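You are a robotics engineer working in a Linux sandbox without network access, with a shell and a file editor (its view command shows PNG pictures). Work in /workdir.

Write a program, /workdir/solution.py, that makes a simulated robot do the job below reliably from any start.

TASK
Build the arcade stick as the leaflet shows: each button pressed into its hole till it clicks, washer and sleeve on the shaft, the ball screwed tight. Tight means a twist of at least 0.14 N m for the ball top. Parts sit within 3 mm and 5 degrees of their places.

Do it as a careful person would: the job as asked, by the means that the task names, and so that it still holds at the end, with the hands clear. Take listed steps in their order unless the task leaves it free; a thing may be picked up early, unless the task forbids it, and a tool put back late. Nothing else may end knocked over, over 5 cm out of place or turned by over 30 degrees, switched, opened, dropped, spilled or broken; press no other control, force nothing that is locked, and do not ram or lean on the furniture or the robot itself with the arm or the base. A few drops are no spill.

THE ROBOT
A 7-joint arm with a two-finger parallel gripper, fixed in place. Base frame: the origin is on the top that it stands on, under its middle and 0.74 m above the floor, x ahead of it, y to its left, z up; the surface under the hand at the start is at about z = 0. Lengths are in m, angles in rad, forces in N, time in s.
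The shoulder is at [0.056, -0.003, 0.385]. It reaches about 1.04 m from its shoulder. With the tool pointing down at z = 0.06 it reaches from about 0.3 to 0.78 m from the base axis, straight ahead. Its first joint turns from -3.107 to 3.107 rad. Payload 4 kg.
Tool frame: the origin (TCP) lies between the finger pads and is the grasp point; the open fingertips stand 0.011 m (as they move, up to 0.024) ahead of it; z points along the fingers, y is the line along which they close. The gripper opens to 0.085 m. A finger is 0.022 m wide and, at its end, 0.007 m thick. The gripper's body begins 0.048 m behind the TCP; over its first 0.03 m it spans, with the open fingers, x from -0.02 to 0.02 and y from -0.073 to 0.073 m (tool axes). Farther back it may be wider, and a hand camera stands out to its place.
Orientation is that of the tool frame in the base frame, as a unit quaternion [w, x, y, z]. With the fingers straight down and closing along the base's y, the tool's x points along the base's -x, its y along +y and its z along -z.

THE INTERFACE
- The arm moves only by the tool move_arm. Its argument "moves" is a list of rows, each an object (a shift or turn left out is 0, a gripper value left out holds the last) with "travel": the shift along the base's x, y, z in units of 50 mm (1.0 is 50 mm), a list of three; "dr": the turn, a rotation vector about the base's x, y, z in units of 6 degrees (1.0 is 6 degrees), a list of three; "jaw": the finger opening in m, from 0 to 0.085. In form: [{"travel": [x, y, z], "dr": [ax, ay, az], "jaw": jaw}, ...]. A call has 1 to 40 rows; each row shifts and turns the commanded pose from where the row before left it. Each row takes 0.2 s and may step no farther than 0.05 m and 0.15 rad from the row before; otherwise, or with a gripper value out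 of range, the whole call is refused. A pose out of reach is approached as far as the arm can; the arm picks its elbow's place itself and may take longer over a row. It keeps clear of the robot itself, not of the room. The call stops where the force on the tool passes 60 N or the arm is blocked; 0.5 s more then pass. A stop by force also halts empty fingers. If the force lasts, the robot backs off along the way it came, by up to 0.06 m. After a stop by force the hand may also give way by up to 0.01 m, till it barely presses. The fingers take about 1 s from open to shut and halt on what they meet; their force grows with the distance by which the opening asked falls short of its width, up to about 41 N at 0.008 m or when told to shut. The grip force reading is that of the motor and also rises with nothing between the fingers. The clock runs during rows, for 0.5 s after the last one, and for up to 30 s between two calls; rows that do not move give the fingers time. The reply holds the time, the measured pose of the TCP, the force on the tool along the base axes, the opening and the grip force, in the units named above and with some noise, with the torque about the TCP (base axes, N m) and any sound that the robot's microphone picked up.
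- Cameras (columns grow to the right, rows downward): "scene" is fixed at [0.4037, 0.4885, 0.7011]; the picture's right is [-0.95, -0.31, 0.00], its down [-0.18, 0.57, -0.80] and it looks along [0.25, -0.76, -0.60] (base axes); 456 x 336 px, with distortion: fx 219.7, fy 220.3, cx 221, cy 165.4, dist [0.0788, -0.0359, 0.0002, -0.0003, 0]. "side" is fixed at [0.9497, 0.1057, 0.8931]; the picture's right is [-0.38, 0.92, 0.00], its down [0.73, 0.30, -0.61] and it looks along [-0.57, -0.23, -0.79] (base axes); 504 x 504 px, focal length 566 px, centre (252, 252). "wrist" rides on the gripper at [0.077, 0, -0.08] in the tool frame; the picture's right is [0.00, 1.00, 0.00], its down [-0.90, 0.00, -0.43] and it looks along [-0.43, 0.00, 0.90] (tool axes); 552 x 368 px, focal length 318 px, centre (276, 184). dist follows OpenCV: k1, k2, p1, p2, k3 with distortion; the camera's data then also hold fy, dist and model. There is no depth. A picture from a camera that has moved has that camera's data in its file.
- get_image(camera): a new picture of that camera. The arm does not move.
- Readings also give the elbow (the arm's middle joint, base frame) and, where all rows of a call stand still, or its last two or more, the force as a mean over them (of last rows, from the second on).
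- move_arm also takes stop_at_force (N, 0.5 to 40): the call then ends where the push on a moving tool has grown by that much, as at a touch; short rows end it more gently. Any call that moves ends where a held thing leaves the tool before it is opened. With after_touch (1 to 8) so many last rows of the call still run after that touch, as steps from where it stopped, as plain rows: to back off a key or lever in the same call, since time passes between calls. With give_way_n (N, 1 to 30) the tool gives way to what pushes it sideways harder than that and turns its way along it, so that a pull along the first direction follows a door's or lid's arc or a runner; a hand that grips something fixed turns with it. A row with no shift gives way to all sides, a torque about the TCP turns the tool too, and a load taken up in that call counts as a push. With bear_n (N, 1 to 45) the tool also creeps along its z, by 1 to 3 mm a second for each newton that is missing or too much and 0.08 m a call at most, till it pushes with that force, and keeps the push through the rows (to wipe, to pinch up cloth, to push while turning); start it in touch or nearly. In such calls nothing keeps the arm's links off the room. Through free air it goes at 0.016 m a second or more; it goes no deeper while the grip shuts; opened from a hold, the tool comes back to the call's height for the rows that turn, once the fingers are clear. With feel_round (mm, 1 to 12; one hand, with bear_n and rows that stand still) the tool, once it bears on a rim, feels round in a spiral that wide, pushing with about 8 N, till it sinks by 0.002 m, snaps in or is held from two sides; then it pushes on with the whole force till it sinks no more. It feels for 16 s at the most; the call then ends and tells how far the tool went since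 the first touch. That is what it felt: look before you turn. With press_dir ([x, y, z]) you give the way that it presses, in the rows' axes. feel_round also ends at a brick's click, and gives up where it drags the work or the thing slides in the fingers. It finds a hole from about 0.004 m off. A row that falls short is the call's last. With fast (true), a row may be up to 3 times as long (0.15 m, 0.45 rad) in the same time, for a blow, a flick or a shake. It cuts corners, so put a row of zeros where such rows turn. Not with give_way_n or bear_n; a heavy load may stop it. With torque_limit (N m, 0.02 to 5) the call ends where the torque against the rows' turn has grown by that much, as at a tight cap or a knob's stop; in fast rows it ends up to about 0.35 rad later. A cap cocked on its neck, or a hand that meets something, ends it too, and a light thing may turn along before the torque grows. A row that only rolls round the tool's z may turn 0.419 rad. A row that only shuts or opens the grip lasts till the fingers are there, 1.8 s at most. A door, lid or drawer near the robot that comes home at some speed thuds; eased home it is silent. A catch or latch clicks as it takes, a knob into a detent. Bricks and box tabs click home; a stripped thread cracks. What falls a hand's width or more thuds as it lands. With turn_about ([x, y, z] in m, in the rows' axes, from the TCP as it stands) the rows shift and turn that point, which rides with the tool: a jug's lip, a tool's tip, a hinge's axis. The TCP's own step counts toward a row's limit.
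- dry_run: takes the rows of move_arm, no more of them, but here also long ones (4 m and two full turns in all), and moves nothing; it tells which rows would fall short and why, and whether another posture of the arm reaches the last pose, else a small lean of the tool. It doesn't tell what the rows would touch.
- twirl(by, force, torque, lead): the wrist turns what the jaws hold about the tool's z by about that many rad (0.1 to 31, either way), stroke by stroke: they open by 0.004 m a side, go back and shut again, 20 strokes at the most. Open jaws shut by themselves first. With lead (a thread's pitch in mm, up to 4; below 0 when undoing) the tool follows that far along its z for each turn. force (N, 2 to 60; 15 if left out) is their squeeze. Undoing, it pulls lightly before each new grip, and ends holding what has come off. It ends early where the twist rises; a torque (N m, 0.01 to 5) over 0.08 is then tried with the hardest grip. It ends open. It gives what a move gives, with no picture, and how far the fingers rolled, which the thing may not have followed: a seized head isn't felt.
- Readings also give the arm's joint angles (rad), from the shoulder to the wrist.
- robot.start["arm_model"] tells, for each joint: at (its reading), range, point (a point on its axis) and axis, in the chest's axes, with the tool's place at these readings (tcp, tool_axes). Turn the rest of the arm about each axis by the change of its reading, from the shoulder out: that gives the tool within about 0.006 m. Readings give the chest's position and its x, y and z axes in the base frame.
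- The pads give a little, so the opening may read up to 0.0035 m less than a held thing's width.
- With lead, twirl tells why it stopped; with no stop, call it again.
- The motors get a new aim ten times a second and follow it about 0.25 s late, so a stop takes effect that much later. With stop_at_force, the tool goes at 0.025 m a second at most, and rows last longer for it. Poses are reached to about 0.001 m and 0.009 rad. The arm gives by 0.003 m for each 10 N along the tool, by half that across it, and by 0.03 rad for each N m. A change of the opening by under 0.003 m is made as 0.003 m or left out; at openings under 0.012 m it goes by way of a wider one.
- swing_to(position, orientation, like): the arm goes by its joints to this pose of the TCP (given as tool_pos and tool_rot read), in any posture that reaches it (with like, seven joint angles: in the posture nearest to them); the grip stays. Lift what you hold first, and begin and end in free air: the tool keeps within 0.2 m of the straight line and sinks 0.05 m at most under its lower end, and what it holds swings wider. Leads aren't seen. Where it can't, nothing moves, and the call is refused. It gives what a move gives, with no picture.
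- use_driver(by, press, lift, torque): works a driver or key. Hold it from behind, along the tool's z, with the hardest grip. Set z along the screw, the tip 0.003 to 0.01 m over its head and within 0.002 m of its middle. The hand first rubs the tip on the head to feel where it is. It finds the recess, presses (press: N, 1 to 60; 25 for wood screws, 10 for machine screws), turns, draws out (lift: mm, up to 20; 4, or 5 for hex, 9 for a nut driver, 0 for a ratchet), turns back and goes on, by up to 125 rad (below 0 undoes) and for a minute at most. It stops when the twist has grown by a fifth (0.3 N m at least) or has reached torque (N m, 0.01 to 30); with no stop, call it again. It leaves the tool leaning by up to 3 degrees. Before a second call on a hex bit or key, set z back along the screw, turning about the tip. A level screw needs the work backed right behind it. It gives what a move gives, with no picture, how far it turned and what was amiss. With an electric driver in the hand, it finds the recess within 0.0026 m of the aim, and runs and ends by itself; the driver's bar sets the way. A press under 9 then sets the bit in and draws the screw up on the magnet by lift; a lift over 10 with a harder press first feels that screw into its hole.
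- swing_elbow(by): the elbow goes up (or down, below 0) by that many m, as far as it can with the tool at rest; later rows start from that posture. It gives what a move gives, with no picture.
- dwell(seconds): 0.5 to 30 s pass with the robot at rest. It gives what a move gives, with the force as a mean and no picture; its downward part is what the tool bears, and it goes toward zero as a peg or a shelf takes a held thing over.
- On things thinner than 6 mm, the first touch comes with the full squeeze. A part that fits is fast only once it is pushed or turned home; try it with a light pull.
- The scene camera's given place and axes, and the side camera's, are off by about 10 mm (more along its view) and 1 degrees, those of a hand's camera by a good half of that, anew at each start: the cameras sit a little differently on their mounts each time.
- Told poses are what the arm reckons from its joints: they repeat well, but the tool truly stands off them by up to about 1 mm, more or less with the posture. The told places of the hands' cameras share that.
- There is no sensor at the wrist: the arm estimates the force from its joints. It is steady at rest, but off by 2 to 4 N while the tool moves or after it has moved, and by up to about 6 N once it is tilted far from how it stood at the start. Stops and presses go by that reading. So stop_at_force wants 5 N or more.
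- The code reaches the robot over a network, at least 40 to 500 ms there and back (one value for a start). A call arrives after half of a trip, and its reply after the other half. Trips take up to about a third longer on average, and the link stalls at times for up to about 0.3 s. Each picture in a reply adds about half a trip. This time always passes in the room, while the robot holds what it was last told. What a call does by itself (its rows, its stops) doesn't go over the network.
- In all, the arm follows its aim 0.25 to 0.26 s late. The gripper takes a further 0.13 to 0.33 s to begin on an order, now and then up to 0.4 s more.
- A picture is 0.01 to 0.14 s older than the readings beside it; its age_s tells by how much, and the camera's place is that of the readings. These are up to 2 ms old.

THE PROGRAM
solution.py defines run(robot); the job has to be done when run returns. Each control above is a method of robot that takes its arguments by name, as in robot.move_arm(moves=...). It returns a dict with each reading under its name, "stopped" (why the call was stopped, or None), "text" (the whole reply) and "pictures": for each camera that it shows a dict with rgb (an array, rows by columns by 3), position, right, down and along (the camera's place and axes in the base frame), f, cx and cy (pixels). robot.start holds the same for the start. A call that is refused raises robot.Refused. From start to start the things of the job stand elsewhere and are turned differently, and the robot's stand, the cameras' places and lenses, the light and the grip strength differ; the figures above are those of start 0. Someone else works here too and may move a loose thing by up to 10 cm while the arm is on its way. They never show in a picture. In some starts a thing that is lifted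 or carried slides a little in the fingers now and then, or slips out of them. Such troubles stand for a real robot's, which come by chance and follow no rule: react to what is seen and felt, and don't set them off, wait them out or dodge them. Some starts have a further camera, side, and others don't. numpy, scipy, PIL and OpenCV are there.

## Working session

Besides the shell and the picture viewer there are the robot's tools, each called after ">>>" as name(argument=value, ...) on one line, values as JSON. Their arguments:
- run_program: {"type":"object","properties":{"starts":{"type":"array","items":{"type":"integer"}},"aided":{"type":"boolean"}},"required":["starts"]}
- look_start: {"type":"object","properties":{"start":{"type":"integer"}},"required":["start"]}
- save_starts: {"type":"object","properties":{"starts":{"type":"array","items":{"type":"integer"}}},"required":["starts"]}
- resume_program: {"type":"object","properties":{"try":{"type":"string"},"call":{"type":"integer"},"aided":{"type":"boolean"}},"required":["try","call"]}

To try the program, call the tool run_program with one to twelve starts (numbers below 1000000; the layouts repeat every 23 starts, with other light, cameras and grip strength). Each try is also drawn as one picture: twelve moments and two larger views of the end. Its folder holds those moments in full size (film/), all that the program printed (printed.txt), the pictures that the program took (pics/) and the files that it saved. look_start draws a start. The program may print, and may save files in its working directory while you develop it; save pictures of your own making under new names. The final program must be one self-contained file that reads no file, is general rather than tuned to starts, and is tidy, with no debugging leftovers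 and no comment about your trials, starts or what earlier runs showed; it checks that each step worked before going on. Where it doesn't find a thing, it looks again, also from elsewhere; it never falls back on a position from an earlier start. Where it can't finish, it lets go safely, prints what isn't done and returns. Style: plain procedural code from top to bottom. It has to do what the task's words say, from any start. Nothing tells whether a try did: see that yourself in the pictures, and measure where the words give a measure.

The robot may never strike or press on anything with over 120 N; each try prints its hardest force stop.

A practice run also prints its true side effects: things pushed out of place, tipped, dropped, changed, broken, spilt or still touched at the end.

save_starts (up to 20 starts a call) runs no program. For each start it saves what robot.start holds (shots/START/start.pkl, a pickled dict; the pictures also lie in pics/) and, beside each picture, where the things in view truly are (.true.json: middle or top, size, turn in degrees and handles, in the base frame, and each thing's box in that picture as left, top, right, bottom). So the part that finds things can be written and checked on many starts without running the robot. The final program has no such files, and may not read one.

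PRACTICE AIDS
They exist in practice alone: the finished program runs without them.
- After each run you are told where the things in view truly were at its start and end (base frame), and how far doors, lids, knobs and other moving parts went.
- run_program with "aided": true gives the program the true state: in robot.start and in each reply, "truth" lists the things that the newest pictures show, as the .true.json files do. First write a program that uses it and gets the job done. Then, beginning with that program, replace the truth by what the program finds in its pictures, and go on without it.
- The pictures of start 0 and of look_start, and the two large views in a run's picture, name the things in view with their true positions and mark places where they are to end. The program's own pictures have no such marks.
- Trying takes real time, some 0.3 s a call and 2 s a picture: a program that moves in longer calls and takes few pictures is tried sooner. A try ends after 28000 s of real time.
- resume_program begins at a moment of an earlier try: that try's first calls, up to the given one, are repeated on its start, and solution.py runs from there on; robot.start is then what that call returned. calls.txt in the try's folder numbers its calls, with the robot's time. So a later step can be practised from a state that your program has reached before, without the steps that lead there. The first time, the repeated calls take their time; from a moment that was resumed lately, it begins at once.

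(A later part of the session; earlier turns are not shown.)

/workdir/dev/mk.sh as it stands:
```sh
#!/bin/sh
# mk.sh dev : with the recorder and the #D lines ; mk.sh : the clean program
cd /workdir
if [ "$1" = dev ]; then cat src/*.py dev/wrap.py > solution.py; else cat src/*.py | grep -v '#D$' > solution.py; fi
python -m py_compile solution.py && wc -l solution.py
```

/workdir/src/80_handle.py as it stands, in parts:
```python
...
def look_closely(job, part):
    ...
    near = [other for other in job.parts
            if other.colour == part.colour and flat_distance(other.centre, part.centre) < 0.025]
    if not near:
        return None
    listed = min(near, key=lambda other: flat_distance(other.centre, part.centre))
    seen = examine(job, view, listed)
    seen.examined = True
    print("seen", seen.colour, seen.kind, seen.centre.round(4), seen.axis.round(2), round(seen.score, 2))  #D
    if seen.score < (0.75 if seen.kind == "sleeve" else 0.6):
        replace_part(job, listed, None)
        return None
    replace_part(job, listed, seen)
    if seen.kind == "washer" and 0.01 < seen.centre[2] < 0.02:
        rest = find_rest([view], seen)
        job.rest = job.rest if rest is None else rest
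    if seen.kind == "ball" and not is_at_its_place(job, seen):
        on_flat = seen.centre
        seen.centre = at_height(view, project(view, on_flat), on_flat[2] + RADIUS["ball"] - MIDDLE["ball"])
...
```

```bash
cd /workdir && cat src/00_head.py src/10_geom.py src/20_motion.py src/30_view.py
```

```text
"""Builds the arcade stick in the leaflet's order: buttons, washer, sleeve, ball.

Everything is found with the wrist camera. Lengths are in m, angles in rad.
"""
from types import SimpleNamespace

import cv2
import numpy as np
from scipy import ndimage
from scipy.spatial.transform import Rotation

UP = np.array([0.0, 0.0, 1.0])
LEVEL = np.eye(3)[:2]

# The arm and its hand camera.
SHOULDER = np.array([0.06, 0.0, 0.3847])
UPPER_ARM, FOREARM, HAND = 0.4207, 0.3144, 0.3095
CAMERA_AT = np.array([0.077, 0.0, -0.08])
CAMERA_TILT = 0.44
HAND_BALLS = np.array(  # x, y, z and radius in the tool frame
    [[0, y, -0.068, 0.025] for y in (-0.052, -0.026, 0, 0.026, 0.052)]
    + [[0, y, -0.105, 0.04] for y in (-0.025, 0.025)]
    + [[0.085, 0, -0.09, 0.026], [0.075, 0, -0.115, 0.028], [-0.04, 0, -0.105, 0.028]]
    + [[0.05, y, -0.155, 0.03] for y in (-0.025, 0.025)]
    + [[0, 0, z, 0.05] for z in (-0.15, -0.19, -0.23, -0.27)])
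STAND = [[-0.05, 0.045, 0, 0.165, 0.18, 0, 0.1], [0.06, 0, 0, 0, 0, 0.06, 0.44],
         [-0.055, 0.185, 0, 0, 0, 0.04, 1.0]]

# The case in its own axes, as the leaflet shows it from above.
CASE_HALF = np.array([0.145, 0.1])
PANEL_Z, SHAFT_TOP_Z = 0.056, 0.094
SEAT_Z = {"button": 0.036, "small": 0.036, "washer": 0.056, "sleeve": 0.059, "ball": 0.084}
SHAFT = np.array([-0.088, -0.004])
STEPS = [("small", "white", -0.016, 0.066),
         ("button", "red", -0.016, 0.008), ("button", "yellow", 0.024, 0.024),
         ("button", "green", 0.064, 0.024), ("button", "blue", 0.104, 0.018),
         ("button", "blue", -0.016, -0.036), ("button", "green", 0.024, -0.020),
         ("button", "yellow", 0.064, -0.020), ("button", "red", 0.104, -0.026),
         ("washer", "black", *SHAFT), ("sleeve", "red", *SHAFT), ("ball", "red", *SHAFT)]
HOLE_XY = np.array([step[2:] for step in STEPS[:9]])

# The parts as stacked cylinders (radius, from, to, measured from the foot), and their bores.
BUTTON = np.array([(0.012, 0.0, 0.0003), (0.0147, 0.004, 0.02), (0.0165, 0.02, 0.023),
                   (0.0154, 0.0237, 0.024), (0.012, 0.024, 0.027)])
SHAPES = {"button": BUTTON,
          "small": BUTTON - [0.003, 0, 0],
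          "washer": [(0.020, 0.0, 0.003)],
          "sleeve": [(0.0067, 0.0, 0.0245)],
          "ball": [(0.0175, 0.0, 0.0323)]}
BORE = {"washer": 0.0055, "sleeve": 0.005}
MIDDLE = {"button": 0.02, "small": 0.02, "washer": 0.0015, "sleeve": 0.01225, "ball": 0.0148}
RADIUS = {kind: max(piece[0] for piece in shape) for kind, shape in SHAPES.items()}
PLAIN = ("white", "black")
HEIGHT = {"button": 0.0286, "small": 0.0286, "washer": 0.003, "sleeve": 0.0245, "ball": 0.0323}
WASHER_REST_Z = 0.014
BALL_TORQUE = 0.35
NUDGES = 0.0007 * np.array([[0, 0], [-2, 0], [2, 0], [-1, 2], [-1, -2], [1, 2], [1, -2], [-4, 0], [4, 0]])
LOW_LEANS = (-0.66, 1.0)  # how far the hand can lean with its fingertips on the table
EASY_SKEW = {"button": 0.45, "small": 0.45, "washer": 1.0, "sleeve": 0.65, "ball": 0.07}
RIGHTS_ITSELF = {"button": 0.35, "small": 0.3, "washer": 0.8, "sleeve": 0.12, "ball": 0.15}
GRIP_DEPTH = {"button": 0.0055, "small": 0.0055, "washer": 0.008, "sleeve": 0.004, "ball": 0.012}

# The map of free space: its half width, its cells and the heights of its layers.
MAP_HALF, MAP_STEP = 0.66, 0.003
LEVELS = np.arange(0.0, 0.291, 0.01)
CRUISE_Z = 0.37
GUARDED = {"pace": 0.005, "stop_at_force": 12}


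# ---------------------------------------------------------------- geometry

def unit(v):
    return v / np.maximum(np.linalg.norm(v, axis=-1, keepdims=True), 1e-12)


def wrap(angle):
    return (angle + np.pi) % (2 * np.pi) - np.pi


def turn(vector):
    return Rotation.from_rotvec(vector).as_matrix()


def heading(angle):
    return np.stack([np.cos(angle), np.sin(angle), np.zeros_like(angle)], -1)


def circle(count):
    return heading(np.arange(count) * 2 * np.pi / count)


def bearing(point):
    """The direction in which a point lies from the shoulder."""
    return np.arctan2(point[1] - SHOULDER[1], point[0] - SHOULDER[0])


def flat_distance(a, b):
    return np.linalg.norm(np.asarray(a)[..., :2] - np.asarray(b)[..., :2], axis=-1)


def tool_axes(yaw, lean=0.0):
    """Fingers down, the camera on the side of yaw, the fingertips leant toward that side."""
    return turn(UP * yaw) @ turn([0, -lean, 0]) @ np.diag([1.0, -1.0, -1.0])


def on_case(case, xy, z=PANEL_Z):
    """Points of the case (whose pose is x, y, yaw) in the base frame."""
    xy = np.asarray(xy, float)
    flat = xy @ turn(UP * case[2])[:2, :2].T + case[:2]
    return np.concatenate([flat, np.full(xy.shape[:-1] + (1,), z)], -1)


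def posture(position, axes, most_roll=2.85):
    """Joint angles with the elbow up for a tool pose, or None if it is out of reach."""
    wrist = position - HAND * axes[:, 2] - SHOULDER
    reach = np.linalg.norm(wrist)
    if not 0.26 < reach < 0.731:
        return None
    q1 = np.arctan2(wrist[1], wrist[0])
    q4 = np.arccos((reach ** 2 - UPPER_ARM ** 2 - FOREARM ** 2) / (2 * UPPER_ARM * FOREARM))
    q2 = (np.arctan2(np.hypot(wrist[0], wrist[1]), wrist[2])
          - np.arctan2(FOREARM * np.sin(q4), UPPER_ARM + FOREARM * np.cos(q4)))
    rest = (turn(UP * q1) @ turn([0, q2 + q4, 0])).T @ axes @ np.diag([-1.0, -1.0, 1.0])
    q5 = -np.arctan2(rest[1, 2], rest[0, 2])
    if abs(q5) > 2.4:
        q5 = wrap(q5 + np.pi)
    rest = turn(UP * q5) @ rest
    q6 = np.arctan2(rest[0, 2], rest[2, 2])
    q7 = -np.arctan2(rest[1, 0], rest[1, 1])
    if abs(q1) > 2.9 or abs(q6) > 1.95 or abs(q7) > most_roll:
        return None
    return np.array([q1, q2, 0.0, q4, q5, q6, q7])


def pose_at(joints):
    """The tool's position and axes at these joint angles."""
    upper = Rotation.from_euler("ZYZ", joints[:3] * [1, 1, -1]).as_matrix()
    fore = upper @ Rotation.from_euler("YZ", joints[3:5] * [1, -1]).as_matrix()
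    hand = fore @ Rotation.from_euler("YZ", joints[5:] * [1, -1]).as_matrix()
    position = SHOULDER + UPPER_ARM * upper[:, 2] + FOREARM * fore[:, 2] + HAND * hand[:, 2]
    return position, hand @ np.diag([-1.0, -1.0, 1.0])


def fingertip(opening):
    """How far the fingertips stand ahead of the TCP; they advance as the fingers close."""
    return np.sqrt(0.0575 ** 2 - (opening / 2 - 0.0055) ** 2) - 0.033


def finger_profile(opening):
    """Cross-sections of a finger as rows of tool z, inner y, outer y and half width in x."""
    tip, inner = fingertip(opening), opening / 2
    return np.array([[tip, inner, inner + 0.008, 0.011],
                     [tip - 0.018, inner, inner + 0.014, 0.011],
                     [tip - 0.032, inner, inner + 0.021, 0.014],
                     [tip - 0.046, inner, inner + 0.032, 0.019],
                     [-0.065, inner, max(inner + 0.032, 0.066), 0.02]])


# ---------------------------------------------------------------- motion

def tool_pose(job):
    w, x, y, z = job.reading["tool_rot"]
    return np.array(job.reading["tool_pos"]), Rotation.from_quat([x, y, z, w]).as_matrix()


def slide(job, position, axes=None, pace=0.04, jaw=None, **options):
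    """Moves the aim of the tool along a straight line, pace m to a row; True if it got there."""
    axes = job.aim_axes if axes is None else axes
    shift = position - job.aim
    spin = Rotation.from_matrix(axes @ job.aim_axes.T).as_rotvec()
    count = int(np.ceil(max(np.linalg.norm(shift) / pace, np.linalg.norm(spin) / 0.12, 1)))
    count = min(count, 40)
    rows = [{"travel": (shift / count / 0.05).tolist(), "dr": (np.degrees(spin) / count / 6).tolist()}
            for _ in range(count)]
    if jaw is not None:
        rows[0]["jaw"] = float(jaw)
    job.reading = job.robot.move_arm(moves=rows, **options)
    if job.reading["stopped"] or "out of reach" in job.reading["text"]:
        job.aim, job.aim_axes = tool_pose(job)
        return False
    job.aim, job.aim_axes = np.array(position, float), axes
    return True


def swing(job, joints):
    """Goes by the joints to this posture; True if it got there."""
    position, axes = pose_at(joints)
    x, y, z, w = Rotation.from_matrix(axes).as_quat().tolist()
    try:
        job.reading = job.robot.swing_to(position=position.tolist(), orientation=[w, x, y, z],
                                         like=joints.tolist())
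    except job.robot.Refused:
        return False
    arrived = not job.reading["stopped"]
    job.aim, job.aim_axes = (position, axes) if arrived else tool_pose(job)
    return arrived


def set_jaw(job, opening):
    job.reading = job.robot.move_arm(moves=[{"jaw": float(opening)}, {}])
    if job.reading["stopped"]:
        job.aim, job.aim_axes = tool_pose(job)


def rise_to(job, z):
    """Lifts the tool to this height, unless it is higher already."""
    if job.aim[2] < z - 0.002:
        slide(job, raised(job.aim, job.aim_axes, z))


def lower(job, depth, force, pace=0.005):
    """Goes down by depth or until something pushes back; True if nothing did."""
    return slide(job, job.aim - UP * depth, pace=pace, stop_at_force=force)


def raised(position, axes, z):
    """The position at least z high, drawn in or pushed out till the arm stands easily."""
    position = np.append(position[:2], max(position[2], z))
    wrist = position - HAND * axes[:, 2]
    out, up = flat_distance(wrist, SHOULDER), wrist[2] - SHOULDER[2]
    least = np.sqrt(max(FOREARM ** 2 - (up - UPPER_ARM) ** 2, 0.261 ** 2 - up ** 2, 0))
    return position + heading(bearing(wrist)) * (np.clip(out, least, np.sqrt(0.73 ** 2 - up ** 2)) - out)


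def travel(job, position, axes, **descent):
    """Goes up, over and down to a pose; a part is carried no higher than it has to be."""
    low = job.held or flat_distance(position, job.aim) < 0.05
    for z in (0.0, 0.13, 0.17, 0.22, 0.29, CRUISE_Z)[0 if low else 3:]:
        start, end = (posture(raised(*pose, z), pose[1], np.pi)
                      for pose in ((job.aim, job.aim_axes), (position, axes)))
        if end is None or (z < CRUISE_Z and not clear_way(job, start, end)):
            continue
        rise_to(job, z)
        start = np.array(job.reading["joint angles"])
        way = clear_way(job, start, end) if z < CRUISE_Z else [start, end]
        if way:
            legs = [joints for a, b in zip(way, way[1:])
                    for joints in np.linspace(a, b, int(np.abs(b - a)[:6].max() / 0.9) + 2)[1:]]
            if not all(swing(job, joints) for joints in legs):
                return False
            return np.linalg.norm(position - job.aim) < 0.001 or slide(job, position, **descent)
    return False


# ---------------------------------------------------------------- pictures

def look(job):
    """A wrist picture with its camera's place and a mask of what the fingers leave in view."""
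    picture = job.robot.get_image(camera="wrist")["pictures"]["wrist"]
    told = np.array([picture["right"], picture["down"], picture["along"]], float).T
    position, axes = tool_pose(job)
    job.offsets.append(picture["position"] - position - axes @ CAMERA_AT)  # from the tool's reckoning
    view = SimpleNamespace(
        rgb=cv2.GaussianBlur(np.float32(picture["rgb"]), (0, 0), 0.7),
        told_eye=picture["position"] - np.median(job.offsets, 0),
        told_axes=Rotation.from_matrix(told).as_matrix(),
        f=picture["f"], centre=np.array([picture["cx"], picture["cy"]]) - 0.5)
    mount_camera(view, job.mount)
    view.clear = finger_free_mask(job, view, 0.001 if job.mount.any() else 0.008)
    read_colours(job, view)
    return view


def mount_camera(view, mount):
    """Corrects a view for the way the camera truly sits: a shift and a turn in its own axes."""
    view.eye = view.told_eye + view.told_axes @ mount[:3]
    view.axes = view.told_axes @ turn(mount[3:])


def finger_free_mask(job, view, margin):
    position, axes = tool_pose(job)
    profile = finger_profile(job.reading["gripper_width"])
    profile += np.array([1, -1, 2, 1]) * margin
    mask = np.ones(view.rgb.shape[:2], np.uint8)
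    for side in (-1, 1):
        for i in range(len(profile) - 1):
            corners = np.array([[sx * half, side * y, z] for z, inner, outer, half in profile[i:i + 2]
                                for y in (inner, outer) for sx in (-1, 1)])
            fill_hull(mask, project(view, position + corners @ axes.T), 0)
    return mask


def square(side):
    return np.ones((side, side), np.uint8)


def fill_hull(mask, pixels, value):
    cv2.fillConvexPoly(mask, cv2.convexHull(np.int32(np.round(pixels.clip(-9999, 9999)))), value)


def project(view, points):
    local = (points - view.eye) @ view.axes
    return view.f * local[..., :2] / np.maximum(local[..., 2:], 1e-3) + view.centre


def ray(view, pixels):
    flat = (np.asarray(pixels, float) - view.centre) / view.f
    return unit(np.concatenate([flat, np.ones(flat.shape[:-1] + (1,))], -1) @ view.axes.T)


def at_height(view, pixels, z):
    """Where the rays through these pixels come down to the height z."""
    way = ray(view, pixels)
    return view.eye + way * (z - view.eye[2]) / np.minimum(way[..., 2:], -1e-3)


def sample(image, pixels, mode=cv2.INTER_LINEAR):
    """The image's values at a list or a table of pixels; zero outside it."""
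    table = np.float32(pixels if pixels.ndim == 3 else pixels[None]).clip(-9, 9999)
    values = cv2.remap(image, table, None, mode)
    return values if pixels.ndim == 3 else values[0]


def in_view(view, pixels):
    return sample(view.clear, pixels, cv2.INTER_NEAREST) > 0


def ground_grid(centre, half, step):
    """A square table of points at z = 0, indexed by x and y."""
    side = np.arange(-half, half + step / 2, step)
    x, y = np.meshgrid(side + centre[0], side + centre[1], indexing="ij")
    return np.stack([x, y, np.zeros_like(x)], -1)


def image_normals(view, points, tangents):
    """The pixels of a model's edge points and the directions across those edges."""
    pixels = project(view, points)
    along = unit(project(view, points + 1e-4 * tangents) - pixels)
    return pixels, np.stack([-along[:, 1], along[:, 0]], -1)


def strongest(response, offsets):
    """For each row, the offset and height of its highest peak, near ones preferred."""
    middle = response[:, 1:-1]
    peaks = (middle >= response[:, :-2]) & (middle > response[:, 2:])
    nearness = 1 - 0.5 * (offsets[1:-1] / offsets[-1]) ** 2
    best = np.argmax(middle * peaks * nearness, 1)
    rows = np.arange(len(response))
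    low, top, high = (response[rows, best + k] for k in range(3))
    between = np.clip(0.5 * (low - high) / np.minimum(low - 2 * top + high, -1e-6), -0.5, 0.5)
    return offsets[best + 1] + between * (offsets[1] - offsets[0]), top * peaks[rows, best]


def robust_step(misfit, x, prior, spread, scale):
    """Gauss-Newton on misfits in pixels, those beyond scale played down, with a prior on x."""
    base = misfit(x)
    slope = np.stack([(misfit(x + d) - base) / 1e-6 for d in np.eye(len(x)) * 1e-6], 1)
    step = np.zeros(len(x))
    for _ in range(4):
        weight = 1 / (1 + ((base + slope @ step) / scale) ** 2)
        step = np.linalg.solve(slope.T @ (slope * weight[:, None]) + np.diag(spread ** -2.0),
                               (prior - x) / spread ** 2 - slope.T @ (weight * base))
    return x + step
```

```bash
cd /workdir && cat src/60_space.py src/70_search.py
```

```text
# ---------------------------------------------------------------- free space

def carve(job, view):
    """Marks as free all space through which the view shows the table or the case."""
    with_case = view.table.copy()
    corners = (CASE_HALF + 0.005) * np.array([[1, 1], [1, -1], [-1, 1], [-1, -1]])
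    fill_hull(with_case, project(view, np.vstack([on_case(job.case, corners, z) for z in (0, PANEL_Z)])), 1)
    masks = [cv2.erode(cv2.dilate(mask, square(3)), square(5)) & view.clear
             for mask in (view.table, with_case)]
    lens = np.array([[view.f, 0, view.centre[0]], [0, view.f, view.centre[1]], [0, 0, 1]])
    for layer, z in zip(job.free, LEVELS[LEVELS < view.eye[2] - 0.03]):
        cells = np.array([[0, MAP_STEP, 0], [MAP_STEP, 0, 0], job.cells[0, 0] + UP * z - view.eye]).T
        seen = cv2.warpPerspective(masks[int(z > PANEL_Z)], lens @ view.axes.T @ cells, layer.shape,
                                   flags=cv2.INTER_NEAREST | cv2.WARP_INVERSE_MAP)
        layer |= seen & (job.cells @ view.axes[:, 2] > (view.eye - UP * z) @ view.axes[:, 2])
    job.heights, job.room = (standing(job, 1) * LEVELS[:, None, None]).max(0), None


def case_cells(job, margin):
    local = (job.cells[..., :2] - job.case[:2]) @ turn(UP * job.case[2])[:2, :2]
    return np.uint8((np.abs(local) < CASE_HALF + margin).all(-1))


def standing(job, footprint):
    """For each layer, the cells that a thing standing on this footprint may fill or overhang."""
    layers = [footprint & (1 - job.free[0]) & (1 - case_cells(job, 0.012))]
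    for free, z in zip(job.free[1:], LEVELS[1:]):
        layers.append(cv2.dilate(layers[-1], square(9 if z < 0.13 else 3)) & (1 - free))
    return np.array(layers)


def cells_near(job, point, radius):
    return flat_distance(job.cells, point) < radius


def is_low(job, part):
    """Whether free space has been seen close over a part, so that it is no patch on a tall thing."""
    heights = job.heights[cells_near(job, part.centre, RADIUS[part.kind])]
    return len(heights) > 0 and np.median(heights) < 0.075


def room(job):
    """For each layer and cell, the level distance to whatever unknown thing may stand on the table."""
    if job.room is None:
        footprint, layers = np.ones_like(job.free[0]), []
        for part in job.parts:
            if is_low(job, part):
                footprint[cells_near(job, part.centre, 0.042 if part.kind == "washer" else 0.021)] = 0
        for layer in standing(job, footprint):
            outside, inside = (np.minimum(cv2.distanceTransform(mask, cv2.DIST_L2, 5), 200)
                               for mask in (1 - layer, layer))
            layers.append((outside - inside) * MAP_STEP)
        job.room = np.stack(layers, -1)
    return job.room


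def gap(level, above):
    """The distance to an upright solid from how far a point is beside it and above it."""
    return np.hypot(np.maximum(level, 0), np.maximum(above, 0)) + np.minimum(np.maximum(level, above), 0)


def unknown_gaps(job, points):
    index = np.int32(np.round((points[..., :2] - job.cells[0, 0, :2]) / MAP_STEP)).clip(0, len(job.cells) - 1)
    level = room(job)[index[..., 0], index[..., 1]]
    return gap(level, np.float32(points[..., 2:] - LEVELS - 0.005)).min(-1)


def solids(job, skip):
    """The known things as rows of x, y, yaw, two half sizes, a rounding radius and the top."""
    rows = [[*job.case[:3], *CASE_HALF, 0, PANEL_Z],
            [*on_case(job.case, SHAFT)[:2], 0, 0, 0, 0.0045, SHAFT_TOP_Z]] + STAND
    for kind, _, *place in STEPS[:job.done]:
        for radius, _, top in SHAPES[kind][2::2]:
            rows.append([*on_case(job.case, place)[:2], 0, 0, 0, radius, SEAT_Z[kind] + top + 0.001])
    for part in job.parts:
        if part is not skip:
            radius = RADIUS[part.kind] + 0.007 * (1 - abs(part.axis[2]))
            rows.append([*part.centre[:2], 0, 0, 0, radius, part.centre[2] + underside(part.kind, -part.axis)])
    if job.rest is not None:
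        rows.append([*job.rest, 0.03, 0.024, 0, 0.003])
        for side in (-0.01, 0.01):
            rows.append([*on_case(job.rest, [side, 0])[:2], job.rest[2], 0.002, 0.024, 0, WASHER_REST_Z])
    return np.array(rows)


def known_gaps(job, points, radii, skip=None):
    """For each set of balls, its distance to the table and to each known thing."""
    gaps = [points[..., 2] - radii]
    for x, y, yaw, half_x, half_y, radius, top in solids(job, skip):
        local = np.abs((points[..., :2] - [x, y]) @ turn(UP * yaw)[:2, :2]) - [half_x, half_y]
        gaps.append(gap(gap(local[..., 0], local[..., 1]) - radius, points[..., 2] - top) - radii)
    return np.stack([one.min(-1) for one in gaps], -1)


def finger_points(positions, frames, openings):
    """Points on the fingers at each of several tool poses."""
    points = []
    for opening in openings:
        profile = finger_profile(opening)[::-1]
        for back in (0, 0.004, 0.01, 0.018, 0.028, 0.038, 0.048):
            z, inner, outer, half = (np.interp(fingertip(opening) - back, profile[:, 0], c) for c in profile.T)
            points += [[x, side * y, z] for x in np.linspace(-half, half, 3 if back else 7)
                       for y in (inner, outer) for side in (-1, 1)]
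    return positions[:, None] + np.array(points) @ frames.transpose(0, 2, 1)


def arm_balls(positions, frames, postures):
    """Centres and radii of balls that cover the hand and the forearm at each of several poses."""
    hand = positions[:, None] + HAND_BALLS[:, :3] @ frames.transpose(0, 2, 1)
    tilt = postures[:, 1:2]
    elbows = SHOULDER + UPPER_ARM * (np.sin(tilt) * heading(postures[:, 0]) + np.cos(tilt) * UP)
    forearm = np.linspace(positions - HAND * frames[:, :, 2], elbows, 7, axis=1)
    return np.hstack([hand, forearm]), np.append(HAND_BALLS[:, 3], [0.06] * 7)


def path_is_clear(job, start, end):
    """Whether the arm, and what it holds, keeps as clear between two postures as at them.

    A part may be drawn out of a tight place as long as nothing gets nearer.
    """
    postures = np.linspace(start, end, 25)
    positions, frames = (np.array(rows) for rows in zip(*map(pose_at, postures)))
    centres, radii = arm_balls(positions, frames, postures)
    tips = finger_points(positions, frames, [job.reading["gripper_width"]])
    centres, radii = np.hstack([centres, tips]), np.append(radii, np.zeros(tips.shape[1]))
    if job.held:
        centres = np.hstack([centres, (positions + frames @ job.held.centre)[:, None]])
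        radii = np.append(radii, 0.024)
    known, unknown = known_gaps(job, centres, radii), unknown_gaps(job, centres) - radii
    needed = [np.clip(gaps[[0, -1]].min(0) - 0.003, 0.012, 0.03) for gaps in (known, unknown)]
    so_far = np.maximum.accumulate(unknown) - 0.003 if job.held else np.inf
    return (known >= needed[0]).all() and (unknown >= np.minimum(needed[1].min(), so_far)).all()


def clear_way(job, start, end):
    """The postures along a clear way from one to another, or None; a part may first be taken aside."""
    if job.free is None or start is None:
        return None
    if path_is_clear(job, start, end):
        return [start, end]
    position, axes = pose_at(start)
    onward = unit((pose_at(end)[0] - position) * [1, 1, 0])
    for step in (0.09, 0.18) if job.held else ():
        for angle in (0, 0.4, -0.4, 0.8, -0.8, 1.2, -1.2):
            aside = posture(position + step * turn(UP * angle) @ onward, axes, np.pi)
            if aside is not None and path_is_clear(job, start, aside) and path_is_clear(job, aside, end):
                return [start, aside, end]
    return None


def rank_poses(job, options, openings, skip=None):
    """Sorts (position, axes, cost) options, the reachable and roomy ones first."""
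    options = [(*option, posture(*option[:2])) for option in options]
    options = [option for option in options if option[3] is not None]
    if not options:
        return []
    positions, frames, costs, postures = (np.array(rows) for rows in zip(*options))
    tips = finger_points(positions, frames, openings)
    centres, radii = arm_balls(positions, frames, postures)
    finger_gaps, arm_gaps = known_gaps(job, tips, 0.0, skip), known_gaps(job, centres, radii, skip)
    doubts = np.column_stack([unknown_gaps(job, tips[:, ::3]).min(1) + 0.008,
                              (unknown_gaps(job, centres) - radii).min(1)])
    possible = (finger_gaps.min(1) > 0.0002) & (arm_gaps.min(1) > 0.002) & (doubts.min(1) > -0.004 - job.daring)
    costs = (costs + 2 * np.exp(-finger_gaps.clip(0) / 0.003).sum(1)
             + 2 * np.exp(-arm_gaps.clip(0) / 0.01).sum(1)
             + (3 * np.exp(-doubts.clip(0) / 0.012) - 200 * doubts.clip(None, 0)).sum(1)
             + 0.04 * postures[:, 6] ** 2 + 2 * (0.5 - postures[:, 3]).clip(0)
             + 0.3 * np.abs(postures[:, 4]) + 2 * (postures[:, 5] - 1.75).clip(0))
    for position, axes in job.failed:
        costs += 1.5 * (flat_distance(positions, position) < 0.03) * (np.abs(frames - axes).max((1, 2)) < 0.45)
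    return [SimpleNamespace(position=positions[i], axes=frames[i], width=openings[0], doubt=doubts[i].min())
            for i in np.argsort(costs) if possible[i]]


# ---------------------------------------------------------------- looking round

def overlook(job, target, over=None):
    """A view of a place on the table from high up, or None.

    The camera stays near the case, unless it is to be over a given point: there it feels its way.
    """
    middle = on_case(job.case, [0, 0], 0.5)
    away = ((target if over is None else over) - middle) * [1, 1, 0]
    near = middle + unit(away) * min(np.linalg.norm(away), 0.28)
    eye = near if over is None else middle + away
    way = bearing(eye)
    for lean in np.arange(-0.1, 1.0, 0.05):
        axes = tool_axes(way, lean)
        position = raised(eye - axes @ CAMERA_AT, axes, CRUISE_Z)
        ahead = (target - position - axes @ CAMERA_AT) @ heading(way)
        if lean - CAMERA_TILT + 0.1 > np.arctan2(ahead, 0.5):
            break
    halfway = raised(position + near - eye, axes, CRUISE_Z)
    if not travel(job, halfway, axes):
        return None
    if flat_distance(position, halfway) > 0.01 and not slide(job, position, **GUARDED):
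        slide(job, halfway)
    return look(job)


def views_round(job, radius, count):
    """Views of places on a circle round the case."""
    middle = on_case(job.case, [0, 0], 0)
    ways = heading(bearing(middle) + np.arange(count) * 2 * np.pi / count)
    views = [overlook(job, middle + radius * way) for way in ways]
    return [view for view in views if view is not None]


def sweep_for_case(job):
    """Looks over the table in a fan of directions until the case shows."""
    first = bearing(job.aim if job.case is None else job.case)
    for lean in (0.55, 0.15, 0.9):
        for offset in (0, 0.7, -0.7, 1.4, -1.4, 2.1):
            way = first - np.copysign(1, first) * offset
            axes = tool_axes(way, lean)
            position = raised(SHOULDER * [1, 1, 0] + 0.36 * heading(way), axes, 0.4)
            case = find_case(job, look(job)) if abs(way) < 1.9 and travel(job, position, axes) else None
            if case is not None:
                job.case = case
                return True
    return False


def get_bearings(job):
    """Finds the case, calibrates the camera on its panel, and takes stock of the table."""
    for _ in range(4):
        if job.case is None and not sweep_for_case(job):
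            return False
        above = on_case(job.case, [0, 0], 0.22)
        views = []
        for roll in (-1.9, 0, 1.9):
            axes = tool_axes(bearing(above) + roll)
            above = raised(above, axes, 0)
            if swing(job, posture(above, axes)) if views else travel(job, above, axes):
                views.append(look(job))
        views += views_round(job, 0.3, 7)
        sightings = [(view, find_case(job, view)) for view in views]
        sightings = [sighting for sighting in sightings if sighting[1] is not None]
        if len(sightings) >= 3 and calibrate(job, sightings):
            for view in views:
                mount_camera(view, job.mount)
            white_balance(job, views)
            for view in views:
                read_colours(job, view)
            take_stock(job, views)
            return True
        job.case = sightings[-1][1] if sightings else None
    return False


def take_stock(job, views):
    """Lists the loose parts and maps the free space anew."""
    job.parts = [part for part in spot_parts(job, views) if flat_distance(part.centre, job.case) < MAP_HALF]
    job.cells = ground_grid(job.case, MAP_HALF, MAP_STEP)
    job.free = np.zeros((len(LEVELS),) + job.cells.shape[:2], np.uint8)
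    for view in views:
        carve(job, view)


def search(job, radius):
    """Looks the whole table over again, beginning where the hand is."""
    rise_to(job, 0.15)
    set_jaw(job, 0.085)
    views = [look(job), overlook(job, on_case(job.case, [0, 0]))]
    if (views[1] is not None and track_case(job, views[1])) or sweep_for_case(job):
        take_stock(job, [view for view in views if view is not None] + views_round(job, radius, 7))
    job.stale, job.tried = False, []


def take_note(job, view):
    """Brings the case, the list of parts and the map up to date with one more view."""
    track_case(job, view)
    fresh = spot_parts(job, [view])
    kept = []
    for part in job.parts:
        pixels = project(view, part.centre + 0.7 * RADIUS[part.kind] * circle(8))
        ground = view.tint["white"] if floor_under(job, part.centre) else view.table
        bare = sample(ground, pixels) * (1 - sample(view.tint[part.colour], pixels)) * in_view(view, pixels)
        again = [new for new in fresh
                 if new.colour == part.colour and flat_distance(new.centre, part.centre) < 0.025]
        if again and flat_distance(again[0].centre, part.centre) > 0.005 and again[0].score > 0.6:
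            kept.append(again[0])
        elif again or bare.mean() < 0.7:
            kept.append(part)
    job.parts = kept + [new for new in fresh if new.score > 0.55
                        and all(flat_distance(new.centre, part.centre) > 0.025 for part in kept)]
    carve(job, view)
```

```bash
cd /workdir && cp -r src dev/src_v4 && python - <<'E'
p='src/80_handle.py'
s=open(p).read()
old='    if seen.score < (0.75 if seen.kind == "sleeve" else 0.6):\n'
new='    if seen.score < (0.75 if seen.kind == "sleeve" else 0.55 if seen.colour == "yellow" else 0.6):\n'
assert old in s
open(p,'w').write(s.replace(old,new))
E
dev/mk.sh && grep -c '#D' solution.py; grep -n 'print(' solution.py; grep -n 'open(\|pickle\|truth' solution.py
```

```text
1630 solution.py
0
1627:        print(f"The robot refused a move: {refusal}")
1630:    print("Not done: " + ", ".join(left) if left else "The arcade stick is built.")
```

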